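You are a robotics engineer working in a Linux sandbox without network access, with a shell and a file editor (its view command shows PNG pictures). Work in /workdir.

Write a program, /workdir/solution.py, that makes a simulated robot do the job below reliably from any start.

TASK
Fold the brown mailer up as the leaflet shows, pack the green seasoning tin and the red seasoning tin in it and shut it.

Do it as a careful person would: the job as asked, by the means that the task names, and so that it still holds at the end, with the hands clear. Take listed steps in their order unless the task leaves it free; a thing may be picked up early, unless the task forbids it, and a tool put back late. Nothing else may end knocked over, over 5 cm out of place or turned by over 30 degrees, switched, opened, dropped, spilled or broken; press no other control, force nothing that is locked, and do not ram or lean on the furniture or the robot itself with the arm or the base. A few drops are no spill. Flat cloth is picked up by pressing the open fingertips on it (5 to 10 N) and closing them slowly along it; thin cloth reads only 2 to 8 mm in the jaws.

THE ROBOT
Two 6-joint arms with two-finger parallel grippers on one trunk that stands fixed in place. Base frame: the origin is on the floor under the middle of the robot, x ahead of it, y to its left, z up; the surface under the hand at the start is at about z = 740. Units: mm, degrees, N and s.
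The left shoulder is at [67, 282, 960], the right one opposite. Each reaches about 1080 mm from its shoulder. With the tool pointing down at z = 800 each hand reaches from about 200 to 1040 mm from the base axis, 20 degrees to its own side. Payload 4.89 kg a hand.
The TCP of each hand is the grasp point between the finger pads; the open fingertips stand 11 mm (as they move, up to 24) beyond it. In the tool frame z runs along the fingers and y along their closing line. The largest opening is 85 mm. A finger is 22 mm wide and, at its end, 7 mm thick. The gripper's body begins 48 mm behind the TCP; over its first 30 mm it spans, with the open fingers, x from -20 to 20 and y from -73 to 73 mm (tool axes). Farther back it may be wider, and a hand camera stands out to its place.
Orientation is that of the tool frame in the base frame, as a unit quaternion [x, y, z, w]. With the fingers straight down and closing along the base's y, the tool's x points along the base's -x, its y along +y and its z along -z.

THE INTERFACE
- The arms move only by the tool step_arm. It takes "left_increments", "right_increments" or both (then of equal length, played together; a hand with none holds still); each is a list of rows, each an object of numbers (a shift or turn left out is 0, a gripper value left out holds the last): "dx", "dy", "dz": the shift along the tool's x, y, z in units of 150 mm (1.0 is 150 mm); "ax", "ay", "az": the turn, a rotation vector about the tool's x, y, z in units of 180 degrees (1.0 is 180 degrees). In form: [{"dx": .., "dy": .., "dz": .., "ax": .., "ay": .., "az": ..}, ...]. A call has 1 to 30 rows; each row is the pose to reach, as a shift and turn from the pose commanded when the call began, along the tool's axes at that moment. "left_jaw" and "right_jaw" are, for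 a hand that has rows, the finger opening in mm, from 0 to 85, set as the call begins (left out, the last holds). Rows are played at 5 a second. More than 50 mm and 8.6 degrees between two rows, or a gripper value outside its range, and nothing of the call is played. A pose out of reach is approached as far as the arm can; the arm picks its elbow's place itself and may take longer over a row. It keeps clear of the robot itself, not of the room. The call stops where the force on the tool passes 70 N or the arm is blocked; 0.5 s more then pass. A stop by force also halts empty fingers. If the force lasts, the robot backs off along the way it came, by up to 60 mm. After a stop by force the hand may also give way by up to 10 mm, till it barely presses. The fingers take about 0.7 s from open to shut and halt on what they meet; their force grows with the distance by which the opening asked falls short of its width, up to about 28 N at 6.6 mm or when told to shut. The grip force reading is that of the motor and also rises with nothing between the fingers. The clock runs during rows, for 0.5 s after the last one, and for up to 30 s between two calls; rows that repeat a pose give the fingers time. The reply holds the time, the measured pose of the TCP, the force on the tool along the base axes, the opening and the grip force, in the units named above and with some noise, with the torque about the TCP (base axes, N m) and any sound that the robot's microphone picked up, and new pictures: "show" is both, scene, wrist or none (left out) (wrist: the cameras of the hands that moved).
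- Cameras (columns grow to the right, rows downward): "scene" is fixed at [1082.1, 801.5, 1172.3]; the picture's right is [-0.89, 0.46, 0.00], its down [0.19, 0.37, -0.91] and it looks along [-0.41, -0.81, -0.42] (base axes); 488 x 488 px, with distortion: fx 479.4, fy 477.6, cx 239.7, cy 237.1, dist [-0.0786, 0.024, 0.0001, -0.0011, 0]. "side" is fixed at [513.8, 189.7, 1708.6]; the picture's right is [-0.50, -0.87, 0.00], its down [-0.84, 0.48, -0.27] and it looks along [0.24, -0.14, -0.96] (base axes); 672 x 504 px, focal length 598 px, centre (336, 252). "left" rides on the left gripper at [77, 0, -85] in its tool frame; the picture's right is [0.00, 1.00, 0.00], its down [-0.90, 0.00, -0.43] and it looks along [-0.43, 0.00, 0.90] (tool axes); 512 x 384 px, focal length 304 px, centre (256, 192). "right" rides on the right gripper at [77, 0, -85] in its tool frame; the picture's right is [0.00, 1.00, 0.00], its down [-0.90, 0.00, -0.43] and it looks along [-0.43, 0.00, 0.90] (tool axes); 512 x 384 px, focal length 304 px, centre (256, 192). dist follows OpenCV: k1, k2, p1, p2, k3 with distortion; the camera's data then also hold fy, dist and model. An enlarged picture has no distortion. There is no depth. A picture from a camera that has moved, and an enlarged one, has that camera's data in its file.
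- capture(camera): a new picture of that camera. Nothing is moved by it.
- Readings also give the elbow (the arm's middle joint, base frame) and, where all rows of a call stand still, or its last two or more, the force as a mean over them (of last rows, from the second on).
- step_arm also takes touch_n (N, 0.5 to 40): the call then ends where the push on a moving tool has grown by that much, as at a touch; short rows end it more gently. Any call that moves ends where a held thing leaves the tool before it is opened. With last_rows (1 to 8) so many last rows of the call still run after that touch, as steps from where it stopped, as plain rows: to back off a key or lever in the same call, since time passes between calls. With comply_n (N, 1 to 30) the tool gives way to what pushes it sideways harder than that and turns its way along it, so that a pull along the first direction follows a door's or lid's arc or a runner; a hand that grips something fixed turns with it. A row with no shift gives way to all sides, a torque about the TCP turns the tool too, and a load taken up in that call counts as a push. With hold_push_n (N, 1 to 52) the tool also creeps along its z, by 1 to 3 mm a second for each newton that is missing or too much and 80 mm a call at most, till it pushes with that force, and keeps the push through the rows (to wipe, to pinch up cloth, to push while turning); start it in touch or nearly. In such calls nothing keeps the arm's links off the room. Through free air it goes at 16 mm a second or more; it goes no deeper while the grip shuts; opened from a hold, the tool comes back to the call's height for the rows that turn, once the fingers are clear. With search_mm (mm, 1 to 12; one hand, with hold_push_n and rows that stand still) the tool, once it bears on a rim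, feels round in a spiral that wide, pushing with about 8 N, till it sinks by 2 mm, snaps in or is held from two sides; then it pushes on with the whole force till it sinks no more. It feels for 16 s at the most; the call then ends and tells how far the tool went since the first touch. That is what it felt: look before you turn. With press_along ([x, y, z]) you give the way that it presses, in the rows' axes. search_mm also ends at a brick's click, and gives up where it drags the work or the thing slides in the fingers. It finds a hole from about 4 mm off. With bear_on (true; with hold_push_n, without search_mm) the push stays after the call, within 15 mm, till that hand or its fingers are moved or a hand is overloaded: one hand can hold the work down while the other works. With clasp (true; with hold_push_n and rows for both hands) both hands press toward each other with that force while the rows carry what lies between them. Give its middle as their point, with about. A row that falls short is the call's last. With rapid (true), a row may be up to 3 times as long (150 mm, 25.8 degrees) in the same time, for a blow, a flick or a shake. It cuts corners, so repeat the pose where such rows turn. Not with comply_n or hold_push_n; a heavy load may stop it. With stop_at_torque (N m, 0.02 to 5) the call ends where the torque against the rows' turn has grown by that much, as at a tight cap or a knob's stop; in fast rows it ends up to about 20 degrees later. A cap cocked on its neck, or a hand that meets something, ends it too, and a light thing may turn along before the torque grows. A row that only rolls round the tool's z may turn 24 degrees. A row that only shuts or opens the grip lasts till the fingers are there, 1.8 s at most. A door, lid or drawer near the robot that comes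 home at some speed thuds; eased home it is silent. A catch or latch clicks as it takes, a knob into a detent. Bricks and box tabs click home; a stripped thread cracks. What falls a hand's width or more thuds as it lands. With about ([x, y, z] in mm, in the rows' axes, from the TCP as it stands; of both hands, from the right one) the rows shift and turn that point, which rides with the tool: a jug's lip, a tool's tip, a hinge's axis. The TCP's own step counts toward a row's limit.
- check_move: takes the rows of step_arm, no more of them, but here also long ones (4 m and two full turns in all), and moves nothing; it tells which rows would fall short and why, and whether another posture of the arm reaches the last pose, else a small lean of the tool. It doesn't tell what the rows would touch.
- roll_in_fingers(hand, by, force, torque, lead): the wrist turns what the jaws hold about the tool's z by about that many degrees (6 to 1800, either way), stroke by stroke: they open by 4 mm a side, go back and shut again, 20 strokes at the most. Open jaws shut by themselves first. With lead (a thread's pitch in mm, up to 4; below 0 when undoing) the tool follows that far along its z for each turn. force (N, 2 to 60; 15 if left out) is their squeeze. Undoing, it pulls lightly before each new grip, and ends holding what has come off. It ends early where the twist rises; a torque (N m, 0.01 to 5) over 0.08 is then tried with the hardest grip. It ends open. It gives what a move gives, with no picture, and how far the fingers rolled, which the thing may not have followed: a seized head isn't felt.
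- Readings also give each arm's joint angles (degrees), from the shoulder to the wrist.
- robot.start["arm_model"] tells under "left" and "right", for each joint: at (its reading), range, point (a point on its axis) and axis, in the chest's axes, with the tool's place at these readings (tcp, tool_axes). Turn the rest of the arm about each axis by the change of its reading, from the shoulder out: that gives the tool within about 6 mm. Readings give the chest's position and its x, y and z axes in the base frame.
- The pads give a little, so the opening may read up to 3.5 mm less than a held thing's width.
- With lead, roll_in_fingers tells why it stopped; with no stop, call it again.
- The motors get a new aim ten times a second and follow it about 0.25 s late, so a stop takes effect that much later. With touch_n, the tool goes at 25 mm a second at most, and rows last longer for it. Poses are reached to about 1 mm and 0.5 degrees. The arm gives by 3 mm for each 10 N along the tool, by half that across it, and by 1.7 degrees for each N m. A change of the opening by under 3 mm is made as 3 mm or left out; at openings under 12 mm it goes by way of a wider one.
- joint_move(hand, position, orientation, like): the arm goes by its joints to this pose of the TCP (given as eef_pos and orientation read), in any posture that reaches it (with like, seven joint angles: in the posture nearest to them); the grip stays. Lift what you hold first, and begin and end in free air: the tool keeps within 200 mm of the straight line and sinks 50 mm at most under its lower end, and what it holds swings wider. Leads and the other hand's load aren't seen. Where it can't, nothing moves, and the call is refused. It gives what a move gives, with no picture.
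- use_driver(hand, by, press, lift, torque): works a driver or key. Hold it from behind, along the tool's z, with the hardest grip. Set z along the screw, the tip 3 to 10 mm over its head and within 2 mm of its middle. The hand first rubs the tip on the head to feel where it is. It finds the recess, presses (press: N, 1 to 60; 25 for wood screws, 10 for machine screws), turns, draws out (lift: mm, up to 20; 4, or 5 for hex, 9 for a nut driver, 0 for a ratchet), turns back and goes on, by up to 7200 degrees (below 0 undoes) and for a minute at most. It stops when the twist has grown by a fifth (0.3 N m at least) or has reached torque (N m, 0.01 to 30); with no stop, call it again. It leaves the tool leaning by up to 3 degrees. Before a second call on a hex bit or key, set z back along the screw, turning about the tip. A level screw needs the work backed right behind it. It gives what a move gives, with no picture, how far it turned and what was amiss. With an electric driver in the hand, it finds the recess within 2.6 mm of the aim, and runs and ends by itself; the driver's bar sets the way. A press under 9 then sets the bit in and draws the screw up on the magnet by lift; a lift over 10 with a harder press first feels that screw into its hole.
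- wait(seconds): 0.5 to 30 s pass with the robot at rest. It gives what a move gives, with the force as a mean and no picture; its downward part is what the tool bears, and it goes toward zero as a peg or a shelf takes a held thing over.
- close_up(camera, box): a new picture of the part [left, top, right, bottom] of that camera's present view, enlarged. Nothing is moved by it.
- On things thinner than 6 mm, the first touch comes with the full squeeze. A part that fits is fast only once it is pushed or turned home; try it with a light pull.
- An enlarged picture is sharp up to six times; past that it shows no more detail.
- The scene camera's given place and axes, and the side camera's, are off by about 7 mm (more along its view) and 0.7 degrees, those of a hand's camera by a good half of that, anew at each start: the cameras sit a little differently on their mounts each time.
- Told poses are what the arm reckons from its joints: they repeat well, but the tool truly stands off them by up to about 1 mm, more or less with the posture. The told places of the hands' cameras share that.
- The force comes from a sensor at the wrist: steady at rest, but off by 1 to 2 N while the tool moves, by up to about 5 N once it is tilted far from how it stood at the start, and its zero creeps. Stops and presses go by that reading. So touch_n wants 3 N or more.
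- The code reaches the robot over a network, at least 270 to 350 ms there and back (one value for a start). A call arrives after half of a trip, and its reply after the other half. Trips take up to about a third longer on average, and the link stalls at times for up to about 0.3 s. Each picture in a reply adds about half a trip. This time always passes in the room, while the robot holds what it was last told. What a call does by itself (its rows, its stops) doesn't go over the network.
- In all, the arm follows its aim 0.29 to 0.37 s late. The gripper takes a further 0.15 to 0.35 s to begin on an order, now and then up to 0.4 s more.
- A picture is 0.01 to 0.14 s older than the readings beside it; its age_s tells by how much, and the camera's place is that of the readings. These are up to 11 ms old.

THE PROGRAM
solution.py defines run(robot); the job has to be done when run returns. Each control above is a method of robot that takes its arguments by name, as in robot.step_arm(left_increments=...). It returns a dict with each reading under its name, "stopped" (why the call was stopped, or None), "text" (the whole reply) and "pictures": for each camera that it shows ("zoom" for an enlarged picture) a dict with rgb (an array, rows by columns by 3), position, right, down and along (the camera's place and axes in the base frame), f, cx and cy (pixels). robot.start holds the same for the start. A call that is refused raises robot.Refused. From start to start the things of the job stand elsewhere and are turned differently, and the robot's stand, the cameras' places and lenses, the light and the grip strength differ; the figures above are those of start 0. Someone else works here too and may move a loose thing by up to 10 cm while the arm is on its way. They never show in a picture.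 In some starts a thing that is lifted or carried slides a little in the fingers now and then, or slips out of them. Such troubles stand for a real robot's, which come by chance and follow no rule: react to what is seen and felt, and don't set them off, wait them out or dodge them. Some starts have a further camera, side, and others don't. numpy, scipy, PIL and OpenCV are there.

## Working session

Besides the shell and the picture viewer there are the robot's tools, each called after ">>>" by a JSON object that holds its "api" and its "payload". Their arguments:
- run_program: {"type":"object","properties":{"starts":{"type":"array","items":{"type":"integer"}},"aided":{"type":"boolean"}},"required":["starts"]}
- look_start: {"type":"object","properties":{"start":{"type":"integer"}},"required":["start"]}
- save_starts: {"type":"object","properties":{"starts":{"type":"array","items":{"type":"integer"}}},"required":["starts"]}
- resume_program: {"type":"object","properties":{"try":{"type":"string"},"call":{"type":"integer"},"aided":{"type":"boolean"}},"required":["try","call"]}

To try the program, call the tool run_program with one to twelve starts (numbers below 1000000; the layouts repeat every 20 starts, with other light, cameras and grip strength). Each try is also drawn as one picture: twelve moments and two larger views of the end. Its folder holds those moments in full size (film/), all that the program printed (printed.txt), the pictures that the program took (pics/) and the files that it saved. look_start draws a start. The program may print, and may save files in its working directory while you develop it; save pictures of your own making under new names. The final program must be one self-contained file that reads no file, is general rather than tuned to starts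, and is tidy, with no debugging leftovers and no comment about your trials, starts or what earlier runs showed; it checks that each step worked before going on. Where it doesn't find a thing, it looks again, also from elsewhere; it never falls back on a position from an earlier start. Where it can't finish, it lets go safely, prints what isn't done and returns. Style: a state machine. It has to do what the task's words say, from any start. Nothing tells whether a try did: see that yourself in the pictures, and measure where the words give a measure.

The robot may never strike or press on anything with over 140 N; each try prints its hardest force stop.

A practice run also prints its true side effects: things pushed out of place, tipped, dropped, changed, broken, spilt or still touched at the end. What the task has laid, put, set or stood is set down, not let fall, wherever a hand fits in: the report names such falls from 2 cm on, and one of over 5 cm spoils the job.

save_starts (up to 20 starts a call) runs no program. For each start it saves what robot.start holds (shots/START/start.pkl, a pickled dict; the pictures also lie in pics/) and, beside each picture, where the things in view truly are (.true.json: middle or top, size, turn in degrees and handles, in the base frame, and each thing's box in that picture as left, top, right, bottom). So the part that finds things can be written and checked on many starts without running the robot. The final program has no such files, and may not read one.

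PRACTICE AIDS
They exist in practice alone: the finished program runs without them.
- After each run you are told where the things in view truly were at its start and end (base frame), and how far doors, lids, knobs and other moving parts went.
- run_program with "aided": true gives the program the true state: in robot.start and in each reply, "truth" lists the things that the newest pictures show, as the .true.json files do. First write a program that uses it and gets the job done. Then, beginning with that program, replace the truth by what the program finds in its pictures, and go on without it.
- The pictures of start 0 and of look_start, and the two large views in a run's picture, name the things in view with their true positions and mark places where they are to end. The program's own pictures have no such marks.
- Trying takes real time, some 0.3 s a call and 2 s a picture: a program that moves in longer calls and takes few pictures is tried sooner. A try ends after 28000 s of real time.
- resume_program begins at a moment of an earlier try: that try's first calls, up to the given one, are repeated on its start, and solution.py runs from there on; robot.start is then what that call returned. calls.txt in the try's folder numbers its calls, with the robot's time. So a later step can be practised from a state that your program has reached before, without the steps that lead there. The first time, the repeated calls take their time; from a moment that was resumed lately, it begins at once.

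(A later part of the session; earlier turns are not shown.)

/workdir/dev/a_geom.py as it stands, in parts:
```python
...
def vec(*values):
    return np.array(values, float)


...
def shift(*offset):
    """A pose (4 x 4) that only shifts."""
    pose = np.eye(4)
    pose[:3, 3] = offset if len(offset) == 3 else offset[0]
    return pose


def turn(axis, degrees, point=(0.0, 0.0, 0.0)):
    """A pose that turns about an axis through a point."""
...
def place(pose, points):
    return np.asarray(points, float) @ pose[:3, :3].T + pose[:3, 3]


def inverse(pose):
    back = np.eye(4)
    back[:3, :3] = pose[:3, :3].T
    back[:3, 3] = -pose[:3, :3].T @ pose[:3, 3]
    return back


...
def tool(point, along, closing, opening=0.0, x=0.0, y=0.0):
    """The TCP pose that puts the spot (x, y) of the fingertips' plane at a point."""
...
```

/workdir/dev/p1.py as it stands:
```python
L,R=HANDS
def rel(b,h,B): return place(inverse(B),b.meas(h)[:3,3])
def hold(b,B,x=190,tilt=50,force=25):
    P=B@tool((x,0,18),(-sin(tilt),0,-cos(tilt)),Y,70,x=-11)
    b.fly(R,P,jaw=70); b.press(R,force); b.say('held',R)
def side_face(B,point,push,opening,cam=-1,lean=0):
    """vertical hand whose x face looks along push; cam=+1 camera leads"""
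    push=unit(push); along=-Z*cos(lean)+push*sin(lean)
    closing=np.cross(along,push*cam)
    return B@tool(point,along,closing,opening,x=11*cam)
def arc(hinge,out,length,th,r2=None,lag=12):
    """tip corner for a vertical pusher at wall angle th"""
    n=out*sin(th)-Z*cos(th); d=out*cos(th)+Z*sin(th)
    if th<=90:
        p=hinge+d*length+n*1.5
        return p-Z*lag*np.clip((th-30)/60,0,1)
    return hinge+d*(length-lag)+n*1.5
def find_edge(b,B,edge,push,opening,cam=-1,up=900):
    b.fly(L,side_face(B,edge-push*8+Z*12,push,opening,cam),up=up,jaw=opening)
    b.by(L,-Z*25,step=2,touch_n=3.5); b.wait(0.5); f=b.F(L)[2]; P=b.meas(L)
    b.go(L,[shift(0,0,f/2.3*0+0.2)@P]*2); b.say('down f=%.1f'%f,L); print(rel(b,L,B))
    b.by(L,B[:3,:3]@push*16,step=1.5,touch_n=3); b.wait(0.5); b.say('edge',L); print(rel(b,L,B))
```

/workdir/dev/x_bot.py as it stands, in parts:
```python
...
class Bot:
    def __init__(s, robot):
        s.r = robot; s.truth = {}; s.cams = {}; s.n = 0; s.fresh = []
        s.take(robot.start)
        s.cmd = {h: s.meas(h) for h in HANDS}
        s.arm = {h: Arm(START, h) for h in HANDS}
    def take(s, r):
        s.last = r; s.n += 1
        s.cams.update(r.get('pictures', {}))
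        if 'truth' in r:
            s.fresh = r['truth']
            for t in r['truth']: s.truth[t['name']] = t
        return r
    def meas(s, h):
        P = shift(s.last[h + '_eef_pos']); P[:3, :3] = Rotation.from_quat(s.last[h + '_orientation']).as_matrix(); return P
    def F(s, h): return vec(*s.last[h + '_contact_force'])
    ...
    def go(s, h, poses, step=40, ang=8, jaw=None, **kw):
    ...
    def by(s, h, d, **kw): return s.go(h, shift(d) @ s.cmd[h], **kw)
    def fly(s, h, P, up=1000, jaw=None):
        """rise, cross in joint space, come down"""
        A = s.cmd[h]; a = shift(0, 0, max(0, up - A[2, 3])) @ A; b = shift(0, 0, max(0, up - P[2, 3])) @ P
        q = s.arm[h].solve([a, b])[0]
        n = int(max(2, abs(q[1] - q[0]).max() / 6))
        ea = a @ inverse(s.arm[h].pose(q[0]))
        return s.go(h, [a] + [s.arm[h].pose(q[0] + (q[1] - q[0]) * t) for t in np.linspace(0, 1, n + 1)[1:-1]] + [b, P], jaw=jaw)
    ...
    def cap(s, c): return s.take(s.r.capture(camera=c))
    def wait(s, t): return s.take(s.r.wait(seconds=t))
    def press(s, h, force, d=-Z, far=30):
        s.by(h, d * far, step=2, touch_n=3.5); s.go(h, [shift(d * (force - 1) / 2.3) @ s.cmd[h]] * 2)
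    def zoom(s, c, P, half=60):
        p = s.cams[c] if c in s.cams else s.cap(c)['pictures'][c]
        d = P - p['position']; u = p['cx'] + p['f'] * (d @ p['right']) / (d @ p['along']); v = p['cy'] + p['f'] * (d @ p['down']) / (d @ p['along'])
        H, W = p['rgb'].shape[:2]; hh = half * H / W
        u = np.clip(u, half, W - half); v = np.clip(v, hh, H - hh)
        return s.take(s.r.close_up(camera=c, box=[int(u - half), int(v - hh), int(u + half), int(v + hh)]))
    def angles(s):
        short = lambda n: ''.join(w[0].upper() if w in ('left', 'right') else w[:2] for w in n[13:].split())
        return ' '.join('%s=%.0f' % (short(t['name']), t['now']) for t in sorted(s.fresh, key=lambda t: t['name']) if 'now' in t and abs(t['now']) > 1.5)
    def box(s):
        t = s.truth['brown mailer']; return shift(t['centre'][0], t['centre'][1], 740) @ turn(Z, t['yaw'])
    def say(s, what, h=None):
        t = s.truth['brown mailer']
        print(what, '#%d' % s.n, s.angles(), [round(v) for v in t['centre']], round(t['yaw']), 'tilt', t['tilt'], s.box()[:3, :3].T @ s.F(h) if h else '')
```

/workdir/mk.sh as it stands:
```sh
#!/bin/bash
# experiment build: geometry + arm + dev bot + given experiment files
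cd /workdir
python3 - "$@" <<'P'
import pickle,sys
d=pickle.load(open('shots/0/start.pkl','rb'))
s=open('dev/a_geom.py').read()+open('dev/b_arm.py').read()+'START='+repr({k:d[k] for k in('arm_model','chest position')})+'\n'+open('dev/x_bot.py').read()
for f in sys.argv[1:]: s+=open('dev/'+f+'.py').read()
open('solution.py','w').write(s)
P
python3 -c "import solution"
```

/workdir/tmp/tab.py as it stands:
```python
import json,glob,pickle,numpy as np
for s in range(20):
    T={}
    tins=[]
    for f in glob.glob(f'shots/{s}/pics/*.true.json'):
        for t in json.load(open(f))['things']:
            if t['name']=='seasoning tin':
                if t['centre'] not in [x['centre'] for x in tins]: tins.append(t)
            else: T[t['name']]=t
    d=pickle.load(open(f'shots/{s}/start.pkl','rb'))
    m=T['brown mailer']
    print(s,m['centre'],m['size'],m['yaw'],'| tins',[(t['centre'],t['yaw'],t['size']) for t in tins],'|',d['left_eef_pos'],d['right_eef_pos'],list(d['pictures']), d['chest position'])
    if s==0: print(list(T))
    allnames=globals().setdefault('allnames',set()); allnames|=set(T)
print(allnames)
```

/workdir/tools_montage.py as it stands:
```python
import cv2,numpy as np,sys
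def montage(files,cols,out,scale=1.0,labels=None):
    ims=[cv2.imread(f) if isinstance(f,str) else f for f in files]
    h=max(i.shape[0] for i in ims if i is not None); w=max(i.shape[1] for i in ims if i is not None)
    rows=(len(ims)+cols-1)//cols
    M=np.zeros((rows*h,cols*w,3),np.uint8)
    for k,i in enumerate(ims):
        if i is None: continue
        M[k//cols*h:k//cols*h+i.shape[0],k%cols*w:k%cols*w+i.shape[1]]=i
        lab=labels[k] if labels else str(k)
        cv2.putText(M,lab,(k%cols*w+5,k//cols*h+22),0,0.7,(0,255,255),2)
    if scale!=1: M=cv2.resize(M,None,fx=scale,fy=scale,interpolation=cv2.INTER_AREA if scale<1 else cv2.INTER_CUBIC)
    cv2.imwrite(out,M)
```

View /workdir/runs/014_start11/film.png

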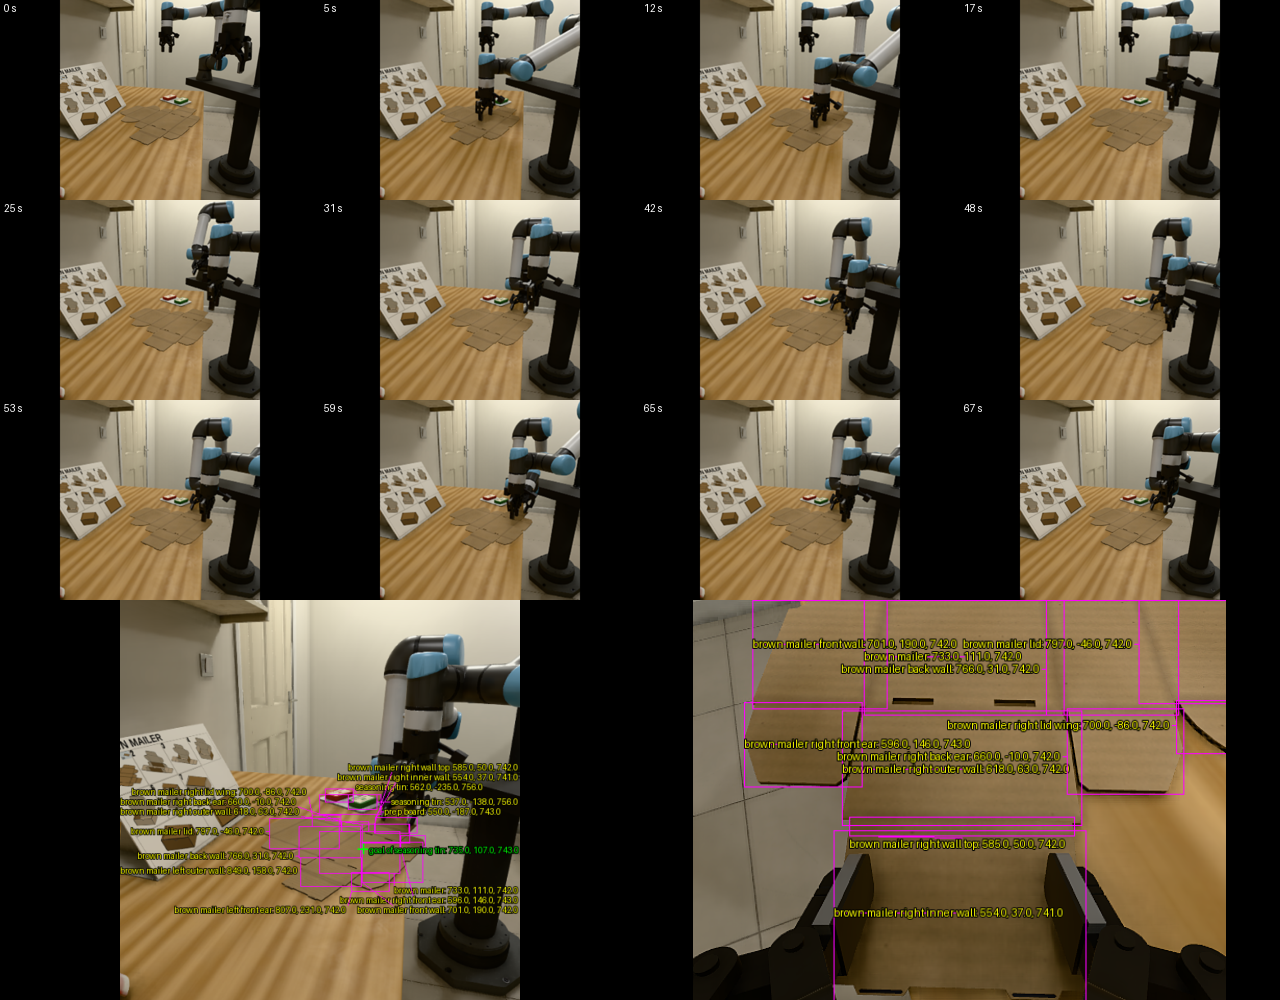

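```bash
cd /workdir && cat tmp/ortho.py; cat tmp/grid.py; python3 tmp/tab.py | cut -c1-175
```

```text
import pickle,numpy as np,cv2,sys,json,glob
sys.path.insert(0,'.')
from tools_montage import montage
def project(p,P):
    d=P-p['position']; x=d@p['right']; y=d@p['down']; z=d@p['along']
    ok=z>10; z=np.maximum(z,10); x=x/z;y=y/z
    if 'dist' in p:
        k1,k2,p1,p2,k3=p['dist']; r2=x*x+y*y; ok&=r2<1.5; g=1+k1*r2+k2*r2*r2+k3*r2**3
        x,y=x*g+2*p1*x*y+p2*(r2+2*x*x),y*g+p1*(r2+2*y*y)+2*p2*x*y
    return np.where(ok,p['f']*x+p['cx'],-1),np.where(ok,p.get('fy',p['f'])*y+p['cy'],-1)
if __name__=='__main__':
  ims=[]
  for s in range(20):
    d=pickle.load(open(f'shots/{s}/start.pkl','rb'))
    S=3.2
    X,Y=np.meshgrid(np.arange(1400,-100,-S),np.arange(1100,-700,-S),indexing='ij')
    P=np.stack([X,Y,np.full_like(X,741)],-1)
    out=np.zeros(X.shape+(3,),np.uint8)
    for c in ('scene','side'):
        p=d['pictures'][c]; u,v=project(p,P)
        im=cv2.remap(p['rgb'][:,:,::-1].copy(),u.astype('f'),v.astype('f'),cv2.INTER_LINEAR)
        m=(u>0)&(v>0)&(u<p['rgb'].shape[1]-1)&(v<p['rgb'].shape[0]-1); out[m]=im[m]
    px=lambda x,y:(int((1100-y)/S),int((1400-x)/S))
    for y,c in ((420,(255,0,0)),(-420,(0,0,255))):
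        cv2.circle(out,px(60,y),5,c,-1); cv2.circle(out,px(60,y),int(900/S),c,1)
    cv2.circle(out,px(0,0),5,(0,255,0),-1)
    ims.append(out)
  montage(ims[:12],4,'tmp/o1.png',0.88); montage(ims[12:],4,'tmp/o2.png',0.88,labels=[str(i) for i in range(12,20)])
import cv2,json,numpy as np,sys,pickle
sys.path.insert(0,'.'); sys.path.insert(0,'tmp')
from ortho import project
def load(f):
    p=json.load(open(f+'.json')); p={k:(np.array(v) if isinstance(v,list) else v) for k,v in p.items()}; p['bgr']=cv2.imread(f+'.png'); return p
def rect(p,o,ex,ey,xr,yr,S,g=20):
    Xs,Ys=np.meshgrid(np.arange(xr[0],xr[1],1/S),np.arange(yr[1],yr[0],-1/S))
    u,v=project(p,o+Xs[...,None]*ex+Ys[...,None]*ey)
    im=cv2.remap(p['bgr'],(u-.5).astype('f'),(v-.5).astype('f'),cv2.INTER_CUBIC)
    return im
def grid(im,xr,yr,S,g=20):
    ov=im.copy()
    for x in range(int(np.ceil(xr[0]/g))*g,xr[1],g):
        cv2.line(ov,(int((x-xr[0])*S),0),(int((x-xr[0])*S),im.shape[0]),(255,255,0),1); cv2.putText(im,str(x),(int((x-xr[0])*S)+2,12),0,0.4,(255,0,0),1)
    for y in range(int(np.ceil(yr[0]/g))*g,yr[1],g):
        cv2.line(ov,(0,int((yr[1]-y)*S)),(im.shape[1],int((yr[1]-y)*S)),(255,255,0),1); cv2.putText(im,str(y),(2,int((yr[1]-y)*S)-2),0,0.4,(255,0,0),1)
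    return cv2.addWeighted(im,0.75,ov,0.25,0)
if __name__=='__main__':
    out=[]
    for n in ('003','007','011'):
        p=load(f'runs/005_start11/pics/{n}_zoom'); sc=load('runs/005_start11/pics/000_scene')
        d=sc['along'].copy(); d[2]=0; d/=np.linalg.norm(d); e=np.cross([0,0,1],d)
        xr,yr=(-110,110),(-40,250)
        im=rect(p,np.array([948.4,251.9,953.7]),-e,np.array([0,0,1.]),xr,yr,2.6)
        im=(255*(im/255.)**0.55).astype('uint8')
        out.append(grid(im,xr,yr,2.6))
    cv2.imwrite('tmp/m.png',np.hstack(out))
0 [785.0, 201.0, 741.0] [186.0, 108.0, 3.0] -154.0 | tins [([675.0, -125.0, 756.0], 93.0, [94.0, 54.0, 18.0]), ([576.0, -129.0, 756.0], 93.0, [94.0, 54.0, 18.0])] | [552.4, 30
['brown mailer', 'brown mailer inside', 'brown mailer right front ear', 'brown mailer front wall', 'brown mailer right wall top', 'brown mailer right inner wall', 'brown maile
1 [430.0, 621.0, 741.0] [186.0, 108.0, 3.0] -57.0 | tins [([484.0, 333.0, 756.0], -120.0, [94.0, 54.0, 18.0]), ([571.0, 284.0, 756.0], -120.0, [94.0, 54.0, 18.0])] | [307.8, 7
2 [793.0, 154.0, 741.0] [186.0, 108.0, 3.0] -136.0 | tins [([683.0, -209.0, 756.0], 17.0, [94.0, 54.0, 18.0]), ([654.0, -113.0, 756.0], 17.0, [94.0, 54.0, 18.0])] | [692.6, 39
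3 [361.0, 694.0, 741.0] [186.0, 108.0, 3.0] -97.0 | tins [([381.0, 298.0, 756.0], 31.0, [94.0, 54.0, 18.0]), ([330.0, 384.0, 756.0], 31.0, [94.0, 54.0, 18.0])] | [206.4, 923.0
4 [801.0, 151.0, 741.0] [186.0, 108.0, 3.0] -141.0 | tins [([644.0, -126.0, 756.0], 115.0, [94.0, 54.0, 18.0]), ([553.0, -168.0, 756.0], 115.0, [94.0, 54.0, 18.0])] | [549.9, 
5 [825.0, 225.0, 741.0] [186.0, 108.0, 3.0] -168.0 | tins [([507.0, 31.0, 756.0], -170.0, [94.0, 54.0, 18.0]), ([524.0, -67.0, 756.0], -170.0, [94.0, 54.0, 18.0])] | [677.6, 3
6 [388.0, 637.0, 741.0] [186.0, 108.0, 3.0] -77.0 | tins [([518.0, 251.0, 756.0], 1.0, [94.0, 54.0, 18.0]), ([516.0, 351.0, 756.0], 1.0, [94.0, 54.0, 18.0])] | [208.0, 915.6, 
7 [451.0, 598.0, 741.0] [186.0, 108.0, 3.0] -100.0 | tins [([454.0, 136.0, 756.0], -10.0, [94.0, 54.0, 18.0]), ([471.0, 235.0, 756.0], -10.0, [94.0, 54.0, 18.0])] | [483.5, 51
8 [781.0, 228.0, 741.0] [186.0, 108.0, 3.0] -159.0 | tins [([590.0, -76.0, 756.0], -92.0, [94.0, 54.0, 18.0]), ([690.0, -79.0, 756.0], -92.0, [94.0, 54.0, 18.0])] | [554.6, 38
9 [380.0, 720.0, 741.0] [186.0, 108.0, 3.0] -81.0 | tins [([390.0, 391.0, 756.0], 178.0, [94.0, 54.0, 18.0]), ([387.0, 291.0, 756.0], 178.0, [94.0, 54.0, 18.0])] | [206.8, 923
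10 [775.0, 242.0, 741.0] [186.0, 108.0, 3.0] -56.0 | tins [([594.0, -17.0, 756.0], -24.0, [94.0, 54.0, 18.0]), ([634.0, 74.0, 756.0], -24.0, [94.0, 54.0, 18.0])] | [606.8, 487
11 [760.0, 51.0, 741.0] [186.0, 108.0, 3.0] -156.0 | tins [([537.0, -138.0, 756.0], -166.0, [94.0, 54.0, 18.0]), ([562.0, -235.0, 756.0], -166.0, [94.0, 54.0, 18.0])] | [669.0
12 [435.0, 636.0, 741.0] [186.0, 108.0, 3.0] -81.0 | tins [([473.0, 200.0, 756.0], -55.0, [94.0, 54.0, 18.0]), ([555.0, 256.0, 756.0], -55.0, [94.0, 54.0, 18.0])] | [468.1, 48
13 [755.0, 136.0, 741.0] [186.0, 108.0, 3.0] -156.0 | tins [([576.0, -77.0, 756.0], 104.0, [94.0, 54.0, 18.0]), ([479.0, -101.0, 756.0], 104.0, [94.0, 54.0, 18.0])] | [600.0, 
14 [800.0, 112.0, 741.0] [186.0, 108.0, 3.0] -136.0 | tins [([664.0, -176.0, 756.0], -173.0, [94.0, 54.0, 18.0]), ([677.0, -275.0, 756.0], -173.0, [94.0, 54.0, 18.0])] | [533.
15 [429.0, 623.0, 741.0] [186.0, 108.0, 3.0] -99.0 | tins [([454.0, 234.0, 756.0], -2.0, [94.0, 54.0, 18.0]), ([457.0, 334.0, 756.0], -2.0, [94.0, 54.0, 18.0])] | [305.7, 778.
16 [420.0, 658.0, 741.0] [186.0, 108.0, 3.0] -84.0 | tins [([465.0, 324.0, 756.0], -136.0, [94.0, 54.0, 18.0]), ([534.0, 252.0, 756.0], -136.0, [94.0, 54.0, 18.0])] | [328.2, 
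17 [394.0, 575.0, 741.0] [186.0, 108.0, 3.0] -68.0 | tins [([481.0, 201.0, 756.0], 116.0, [94.0, 54.0, 18.0]), ([391.0, 157.0, 756.0], 116.0, [94.0, 54.0, 18.0])] | [443.9, 46
18 [801.0, 184.0, 741.0] [186.0, 108.0, 3.0] -161.0 | tins [([550.0, -139.0, 756.0], -103.0, [94.0, 54.0, 18.0]), ([647.0, -162.0, 756.0], -103.0, [94.0, 54.0, 18.0])] | [644.
19 [755.0, 68.0, 741.0] [186.0, 108.0, 3.0] -74.0 | tins [([629.0, -246.0, 756.0], 16.0, [94.0, 54.0, 18.0]), ([602.0, -149.0, 756.0], 16.0, [94.0, 54.0, 18.0])] | [695.3, 228
{'brown mailer left back ear', 'brown mailer right wall top', 'brown mailer right inner wall', 'brown mailer right front ear', 'mailer leaflet', 'brown mailer right lid wing',
```

```bash
cd /workdir && python3 tmp/ortho.py && python3 -c "
import cv2
a=cv2.imread('tmp/o1.png');b=cv2.imread('tmp/o2.png');print(a.shape,b.shape)"
```

```text
(1238, 1982, 3) (825, 1982, 3)
```

View /workdir/tmp/o1.png

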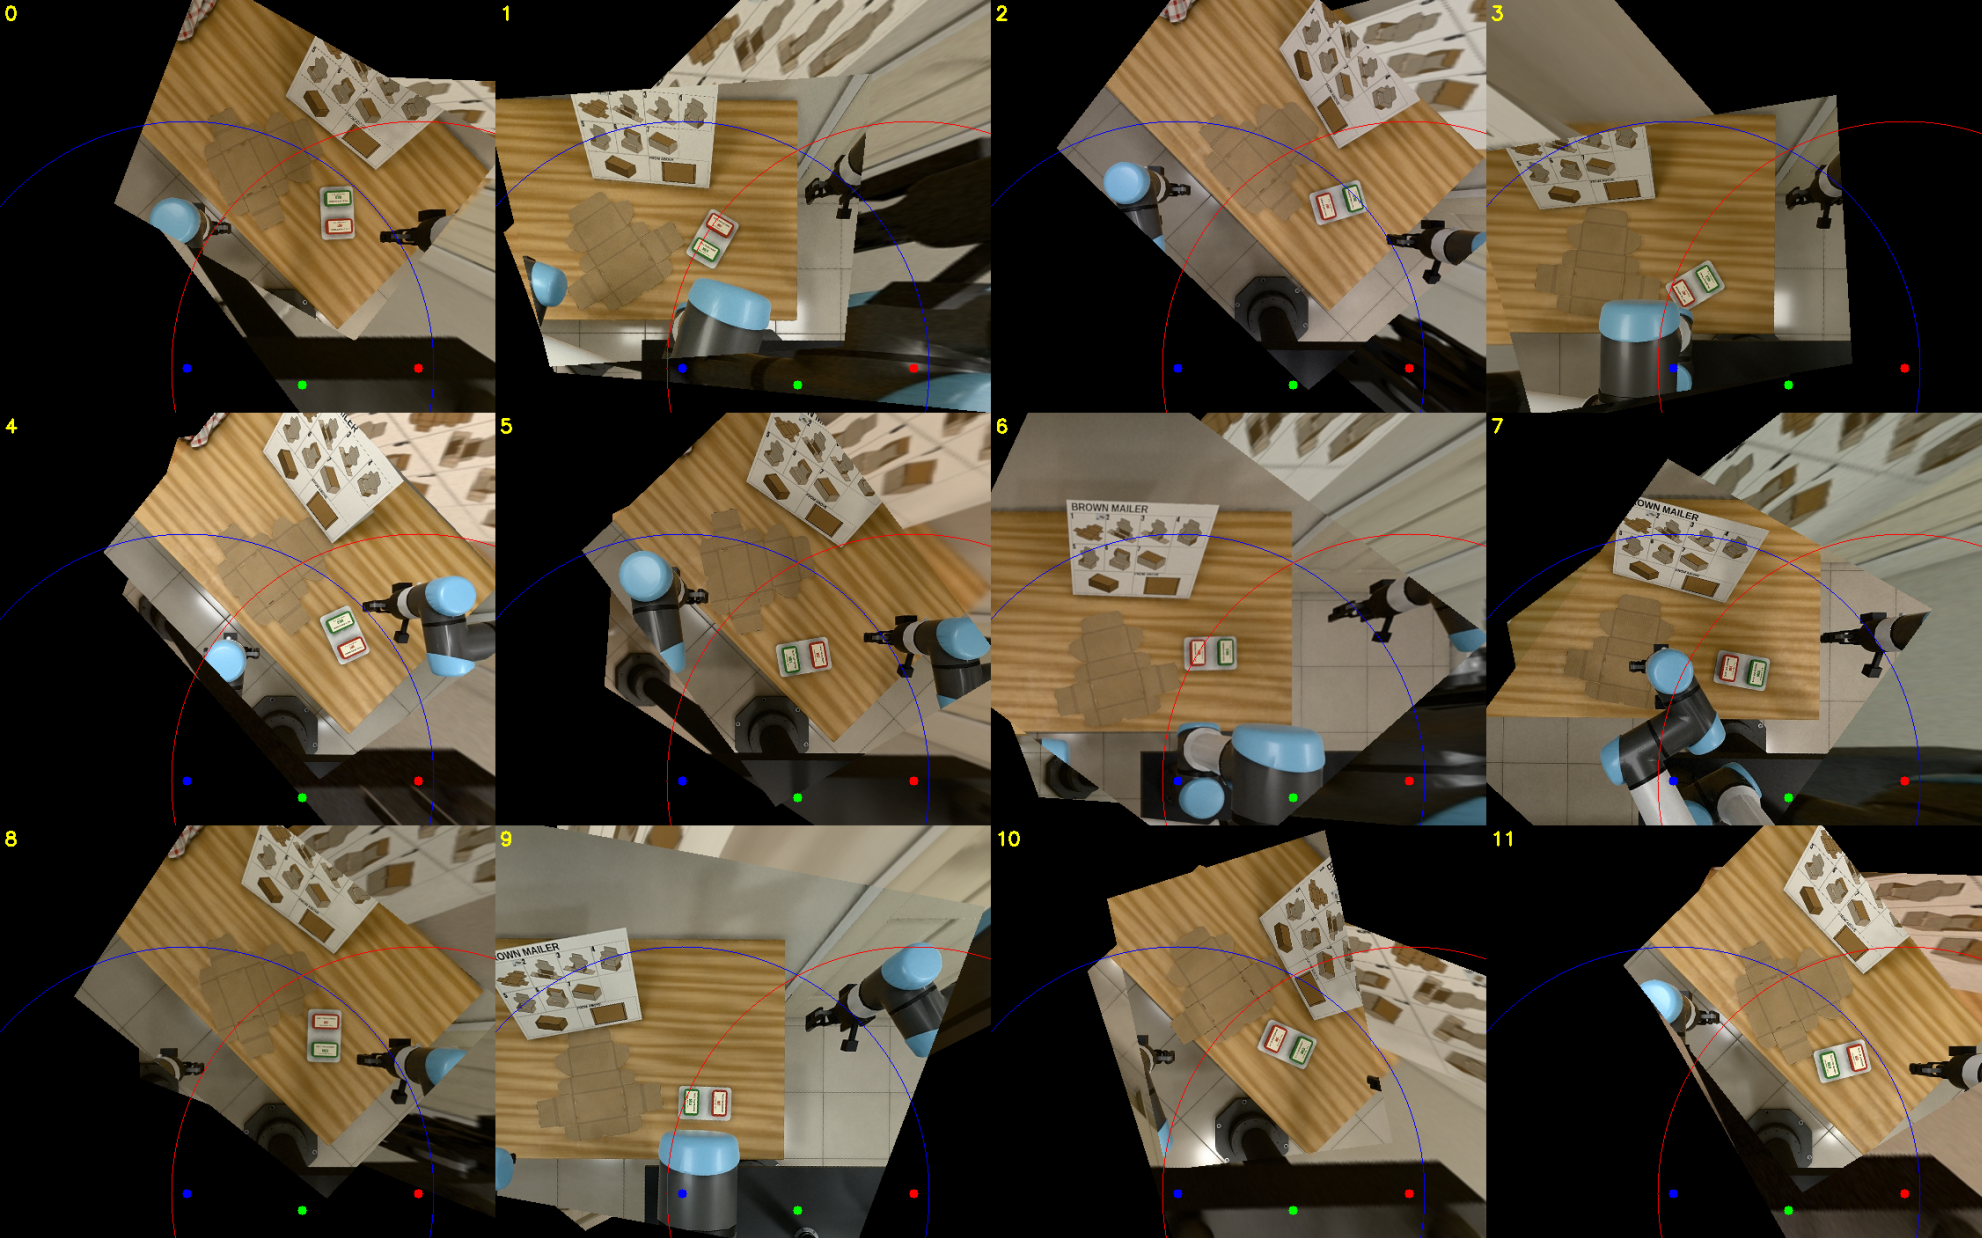

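View /workdir/tmp/o2.png

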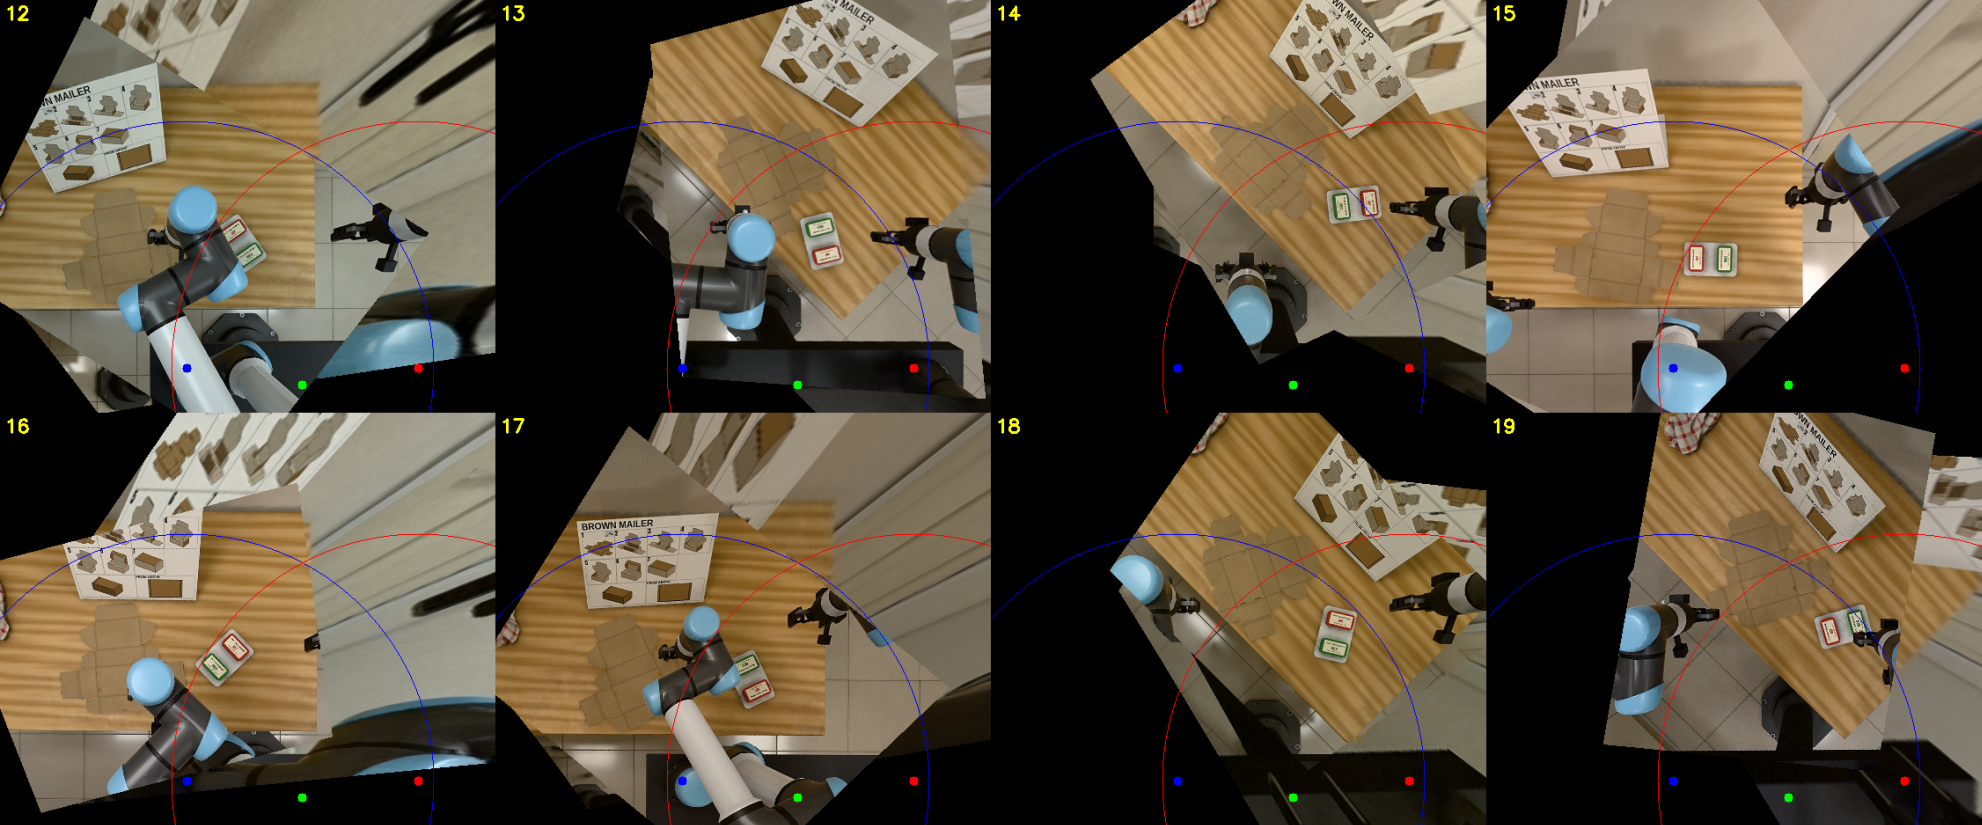

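```bash
cd /workdir
cat >> dev/p1.py <<'E'
def drag(b,h,P,move,force=12,w=70):
    b.fly(h,P,jaw=w,up=900); b.press(h,force); A=b.cmd[h]
    b.go(h,move@A,step=15,ang=4); b.say('dragged',h); b.by(h,Z*80)
E
cat > dev/e10.py <<'E'
def run(robot):
    b=Bot(robot); t=b.truth['prep board']
    D=shift(t['centre'][0],t['centre'][1],747)@turn(Z,t['yaw'])
    drag(b,R,D@tool((0,0,15),-Z,-X*-1,60),shift(703-D[0,3],-594-D[1,3],0),w=60)
    B=b.box(); G=shift(554,-135,740)@turn(Z,-135)
    drag(b,L,B@tool((0,20,18),-Z,-X,80),G@inverse(B),w=80)
    B=b.box(); M=B[:3,:3]
    b.fly(L,side_face(B,(0,-130,120),Y,50),up=850,jaw=50)
    hold(b,B); B=b.box(); print(rel(b,R,B), b.last['right_ft_torque'])
    b.cap('side'); b.cap('scene')
    find_edge(b,B,vec(45,-117,0),Y,40,up=800)
    H=vec(45,-54,1.5); P0=b.meas(L); p0=arc(H,-Y,63,0)
    off=P0[:3,3]-side_face(B,p0,Y,40)[:3,3]; print('off',M.T@off)
    def at(th,pre=0): return shift(off+M@Y*pre)@side_face(B,arc(H,-Y,63,th),Y,40)
    b.go(L,[at(0,1)]*2); b.say('pre',L)
    for seg in ([2,4,7,10],[15,20,25,30],[40,50,60],[70,80,90],[100,110,120],[130,140,148],):
        b.go(L,[at(t,1) for t in seg]+[at(seg[-1],1)]*5); b.say('th %d'%seg[-1],L)
    b.zoom('scene',B[:3,3],70)
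    b.go(L,[at(t) for t in range(140,55,-8)]); b.say('back',L)
    b.by(L,Z*80); b.say('free',L); b.zoom('scene',B[:3,3],70)
E
./mk.sh p1 e10
```

```text
(no output)
```

>>> {"api": "run_program", "payload": {"starts": [11], "aided": true}}

```text
start 11: the program ran to its end; ended at 95 s after 37 calls; force stops 0; side effects: tin board was pushed out of place; gift box right inner is still touched; picture: runs/015_start11/film.png
truly, at the start (base frame, mm): brown mailer middle [760.0, 51.0, 741.0], turned -156.0 degrees; seasoning tin middle [537.0, -138.0, 756.0], turned -166.0 degrees; brown mailer inside top [762.0, 47.0, 743.0], turned -156.0 degrees; seasoning tin middle [562.0, -235.0, 756.0], turned -166.0 degrees; brown mailer front wall middle [726.0, 129.0, 741.0], turned to 0.0 degrees (shut 90.0, open 0.0); prep board middle [550.0, -187.0, 743.0], turned -166.0 degrees; brown mailer left front ear middle [831.0, 173.0, 741.0], turned to -0.0 degrees (shut 90.0, open 0.0); brown mailer right front ear middle [622.0, 83.0, 741.0], turned to -0.0 degrees (shut 90.0, open 0.0); brown mailer left outer wall middle [875.0, 101.0, 741.0], turned to -0.0 degrees (shut 90.0, open 0.0); brown mailer right lid wing middle [731.0, -147.0, 741.0], turned to 0.0 degrees (shut 90.0, open 0.0); brown mailer right outer wall middle [645.0, 1.0, 741.0], turned to -0.0 degrees (shut 90.0, open 0.0); brown mailer left wall top middle [907.0, 115.0, 741.0], turned to 0.0 degrees (shut 90.0, open 0.0); brown mailer right wall top middle [613.0, -13.0, 741.0], turned to 0.0 degrees (shut 90.0, open 0.0); brown mailer right back ear middle [689.0, -72.0, 741.0], turned to 0.0 degrees (shut 90.0, open 0.0); brown mailer left inner wall middle [938.0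, 128.0, 741.0], turned to 0.0 degrees (shut 90.0, open 0.0); brown mailer right inner wall middle [582.0, -27.0, 741.0], turned to 0.0 degrees (shut 90.0, open 0.0)
truly, at the end (base frame, mm): brown mailer middle [634.0, -55.0, 741.0], turned -145.0 degrees; seasoning tin middle [693.0, -543.0, 756.0], turned -165.0 degrees; brown mailer inside top [636.0, -59.0, 743.0], turned -145.0 degrees; seasoning tin middle [718.0, -640.0, 756.0], turned -165.0 degrees; brown mailer right inner wall middle [475.0, -168.0, 741.0], turned to 0.1 degrees (shut 90.0, open 0.0); brown mailer right wall top middle [503.0, -148.0, 742.0], turned to -0.1 degrees (shut 90.0, open 0.0); brown mailer right outer wall middle [532.0, -128.0, 742.0], turned to 0.0 degrees (shut 90.0, open 0.0); brown mailer right back ear middle [590.0, -190.0, 742.0], turned to 0.1 degrees (shut 90.0, open 0.0); brown mailer right front ear middle [492.0, -53.0, 742.0], turned to 0.1 degrees (shut 90.0, open 0.0); brown mailer front wall middle [584.0, 14.0, 742.0], turned to 0.0 degrees (shut 90.0, open 0.0); brown mailer right lid wing middle [646.0, -255.0, 742.0], turned to 0.0 degrees (shut 90.0, open 0.0); brown mailer back wall middle [683.0, -125.0, 741.0], turned to -0.0 degrees (shut 90.0, open 0.0); brown mailer left front ear middle [678.0, 79.0, 742.0], turned to 0.1 degrees (shut 90.0, open 0.0); brown mailer left outer wall middle [736.0, 17.0, 742.0], turned to 0.0 degrees (shut 90.0, open 0.0); brown mailer lid middle [732.0, -194.0, 741.0], turned to 0.0 degrees (shut 90.0, open 0.0); brown mailer left wall top middle [764.0, 37.0, 742.0], turned to -0.0 degrees (shut 90.0, open 0.0)
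truly, parts that move: brown mailer front wall turns from 90 (shut) to 0 (open) degrees: 0 at the start, 0 to 0.1 on the way, 0 at the end; brown mailer left front ear turns from 90 (shut) to 0 (open) degrees: -0 at the start, -0 to 0.1 on the way, 0.1 at the end; brown mailer right front ear turns from 90 (shut) to 0 (open) degrees: -0 at the start, -0 to 0.1 on the way, 0.1 at the end; brown mailer left outer wall turns from 90 (shut) to 0 (open) degrees: -0 at the start, -0 to -0 on the way, 0 at the end; brown mailer right lid wing turns from 90 (shut) to 0 (open) degrees: 0 at the start, 0 to 0 on the way, 0 at the end; brown mailer right outer wall turns from 90 (shut) to 0 (open) degrees: -0 at the start, -0 to -0 on the way, 0 at the end; brown mailer left wall top turns from 90 (shut) to 0 (open) degrees: 0 at the start, 0 to 0 on the way, -0 at the end; brown mailer right wall top turns from 90 (shut) to 0 (open) degrees: 0 at the start, -0.1 to 0.1 on the way, -0.1 at the end
dragged #5  [760, 51, 742] -157 tilt 0 [-0.2 -4.9 13.8]
!! 6 right ['stopped in row 2 (right hand): the held thing left the tool; the commanded pose is now the measured one']
!! 11 left ['stopped in row 5 (left hand): the held thing left the tool; the commanded pose is now the measured one']
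dragged #12  [633, -53, 742] -144 tilt 0 [-4.1 -1.4  9.8]
!! 13 left ['stopped in row 2 (left hand): the held thing left the tool; the commanded pose is now the measured one']
held #19  [632, -54, 742] -144 tilt 0 [-3.1 -0.2 25.9]
[194.4   0.2  20.5] [0.25, -0.18, 0.07]
down f=0.4 #25  [633, -54, 741] -144 tilt 0 [ 0.5 -0.9  0.3]
[  45.1 -136.    22.7]
edge #27  [634, -55, 742] -145 tilt 0 [ 0.  -0.3  0.4]
[  45.  -127.5   23.3]
off [-0.   0.5  0.6]
pre #28  [634, -55, 742] -145 tilt 0 [ 0.2 -0.4  0.1]
th 10 #29  [634, -55, 742] -145 tilt 0 [ 0.2 -0.5 -0.1]
th 30 #30  [634, -55, 741] -145 tilt 0 [-0.3 -0.5  0.5]
th 60 #31  [634, -55, 741] -145 tilt 0 [ 0.2 -0.9  0.2]
th 90 #32  [634, -55, 741] -145 tilt 0 [-0.  -0.7  0.5]
th 120 #33  [634, -55, 741] -145 tilt 0 [ 0.2 -0.5  0.7]
th 148 #34  [634, -55, 741] -145 tilt 0 [ 0.  -0.5  0.8]
back #36  [634, -55, 742] -145 tilt 0 [-0.2  0.2  0.3]
free #37  [634, -55, 742] -145 tilt 0 [ 0.1 -0.4 -0.1]
```

```bash
cd /workdir && cat runs/015_start11/calls.txt | sed -n 17,28p && cat > dev/e11.py <<'E'
def run(robot):
    b=Bot(robot); b.cap('side'); B=b.box(); M=B[:3,:3]
    def st(w):
        t=b.truth['brown mailer left outer wall']['centre']
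        print(w,rel(b,L,B),'FL',M.T@b.F(L),'FR',M.T@b.F(R),'TR',np.round(100*M.T@b.last['right_ft_torque']),place(inverse(B),t)[:2],b.angles())
    st('start')
    b.go(L,[shift(M@vec(0,6,-0.3))@b.cmd[L]]*4); st('near')
    for k in range(12):
        b.go(L,[shift(M@vec(0,0.5,0))@b.cmd[L]]*4); st('y')
    b.wait(5); st('wait')
    for k in range(5):
        b.go(L,[shift(M@vec(0,0.3+0.3*k,3))@b.cmd[L]]*4); st('z')
E
./mk.sh p1 e11
```

```text
17 57.4 s step_arm
18 58.8 s step_arm
19 59.2 s capture
20 59.7 s capture
21 62.5 s step_arm
22 65.2 s step_arm
23 66.7 s wait
24 68.1 s step_arm
25 70.5 s step_arm
26 71.9 s wait
27 73.3 s step_arm
28 76.1 s step_arm
```

>>> {"api": "resume_program", "payload": {"try": "015_start11", "call": 24, "aided": true}}

```text
start 11: the program crashed; ended at 69 s after 1 calls; force stops 0; side effects: tin board was pushed out of place; gift box right inner is still touched; picture: runs/016_start11/film.png
truly, at the start (base frame, mm): brown mailer middle [760.0, 51.0, 741.0], turned -156.0 degrees; seasoning tin middle [537.0, -138.0, 756.0], turned -166.0 degrees; brown mailer inside top [762.0, 47.0, 743.0], turned -156.0 degrees; seasoning tin middle [562.0, -235.0, 756.0], turned -166.0 degrees; brown mailer front wall middle [726.0, 129.0, 741.0], turned to 0.0 degrees (shut 90.0, open 0.0); prep board middle [550.0, -187.0, 743.0], turned -166.0 degrees; brown mailer left front ear middle [831.0, 173.0, 741.0], turned to -0.0 degrees (shut 90.0, open 0.0); brown mailer right front ear middle [622.0, 83.0, 741.0], turned to -0.0 degrees (shut 90.0, open 0.0); brown mailer left outer wall middle [875.0, 101.0, 741.0], turned to -0.0 degrees (shut 90.0, open 0.0); brown mailer right lid wing middle [731.0, -147.0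, 741.0], turned to 0.0 degrees (shut 90.0, open 0.0); brown mailer right outer wall middle [645.0, 1.0, 741.0], turned to -0.0 degrees (shut 90.0, open 0.0); brown mailer left wall top middle [907.0, 115.0, 741.0], turned to 0.0 degrees (shut 90.0, open 0.0); brown mailer right wall top middle [613.0, -13.0, 741.0], turned to 0.0 degrees (shut 90.0, open 0.0); brown mailer right back ear middle [689.0, -72.0, 741.0], turned to 0.0 degrees (shut 90.0, open 0.0); brown mailer left inner wall middle [938.0, 128.0, 741.0], turned to 0.0 degrees (shut 90.0, open 0.0); brown mailer right inner wall middle [582.0, -27.0, 741.0], turned to 0.0 degrees (shut 90.0, open 0.0)
truly, at the end (base frame, mm): brown mailer middle [633.0, -54.0, 741.0], turned -144.0 degrees; seasoning tin middle [693.0, -543.0, 756.0], turned -165.0 degrees; brown mailer inside top [635.0, -57.0, 743.0], turned -144.0 degrees; seasoning tin middle [718.0, -640.0, 756.0], turned -165.0 degrees; brown mailer right inner wall middle [475.0, -167.0, 741.0], turned to 0.1 degrees (shut 90.0, open 0.0); brown mailer right wall top middle [503.0, -147.0, 742.0], turned to -0.1 degrees (shut 90.0, open 0.0); brown mailer front wall middle [583.0, 16.0, 742.0], turned to 0.1 degrees (shut 90.0, open 0.0); brown mailer right outer wall middle [531.0, -127.0, 742.0], turned to 0.0 degrees (shut 90.0, open 0.0); brown mailer right front ear middle [491.0, -52.0, 742.0], turned to 0.1 degrees (shut 90.0, open 0.0); brown mailer right back ear middle [590.0, -188.0, 742.0], turned to 0.1 degrees (shut 90.0, open 0.0); brown mailer left front ear middle [676.0, 81.0, 742.0], turned to 0.1 degrees (shut 90.0, open 0.0); brown mailer right lid wing middle [647.0, -253.0, 742.0], turned to 0.0 degrees (shut 90.0,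 open 0.0); brown mailer back wall middle [683.0, -123.0, 741.0], turned to -0.0 degrees (shut 90.0, open 0.0); brown mailer left outer wall middle [734.0, 20.0, 742.0], turned to 0.0 degrees (shut 90.0, open 0.0); brown mailer left wall top middle [762.0, 40.0, 742.0], turned to -0.0 degrees (shut 90.0, open 0.0); brown mailer lid middle [732.0, -191.0, 741.0], turned to 0.0 degrees (shut 90.0, open 0.0)
truly, parts that move: brown mailer front wall turns from 90 (shut) to 0 (open) degrees: 0 at the start, 0 to 0.1 on the way, 0.1 at the end; brown mailer left front ear turns from 90 (shut) to 0 (open) degrees: -0 at the start, -0 to 0.1 on the way, 0.1 at the end; brown mailer right front ear turns from 90 (shut) to 0 (open) degrees: -0 at the start, -0 to 0.1 on the way, 0.1 at the end; brown mailer left outer wall turns from 90 (shut) to 0 (open) degrees: -0 at the start, -0 to -0 on the way, 0 at the end; brown mailer right lid wing turns from 90 (shut) to 0 (open) degrees: 0 at the start, 0 to 0 on the way, 0 at the end; brown mailer right outer wall turns from 90 (shut) to 0 (open) degrees: -0 at the start, -0 to -0 on the way, 0 at the end; brown mailer left wall top turns from 90 (shut) to 0 (open) degrees: 0 at the start, 0 to 0 on the way, -0 at the end; brown mailer right wall top turns from 90 (shut) to 0 (open) degrees: 0 at the start, -0.1 to 0.1 on the way, -0.1 at the end
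Traceback (most recent call last):
  File "solution.py", line 247, in run
    st('start')
    ~~^^^^^^^^^
  File "solution.py", line 246, in st
    print(w,rel(b,L,B),'FL',M.T@b.F(L),'FR',M.T@b.F(R),'TR',np.round(100*M.T@b.last['right_ft_torque']),place(inverse(B),t)[:2],b.angles())
            ~~~^^^^^^^
  File "solution.py", line 218, in rel
    def rel(b,h,B): return place(inverse(B),b.meas(h)[:3,3])
                                            ~~~~~~^^^
  File "solution.py", line 163, in meas
    P = shift(s.last[h + '_eef_pos']); P[:3, :3] = Rotation.from_quat(s.last[h + '_orientation']).as_matrix(); return P
              ~~~~~~^^^^^^^^^^^^^^^^
KeyError: 'left_eef_pos'
```

```bash
cd /workdir && sed -i 's/s.last = r; s.n += 1/s.last = {**getattr(s, "last", {}), **r}; s.n += 1/; s/s.truth = {}; s.cams = {}; s.n = 0/s.truth = {}; s.cams = {}; s.n = -1/' dev/x_bot.py && ./mk.sh p1 e11
```

```text
(no output)
```

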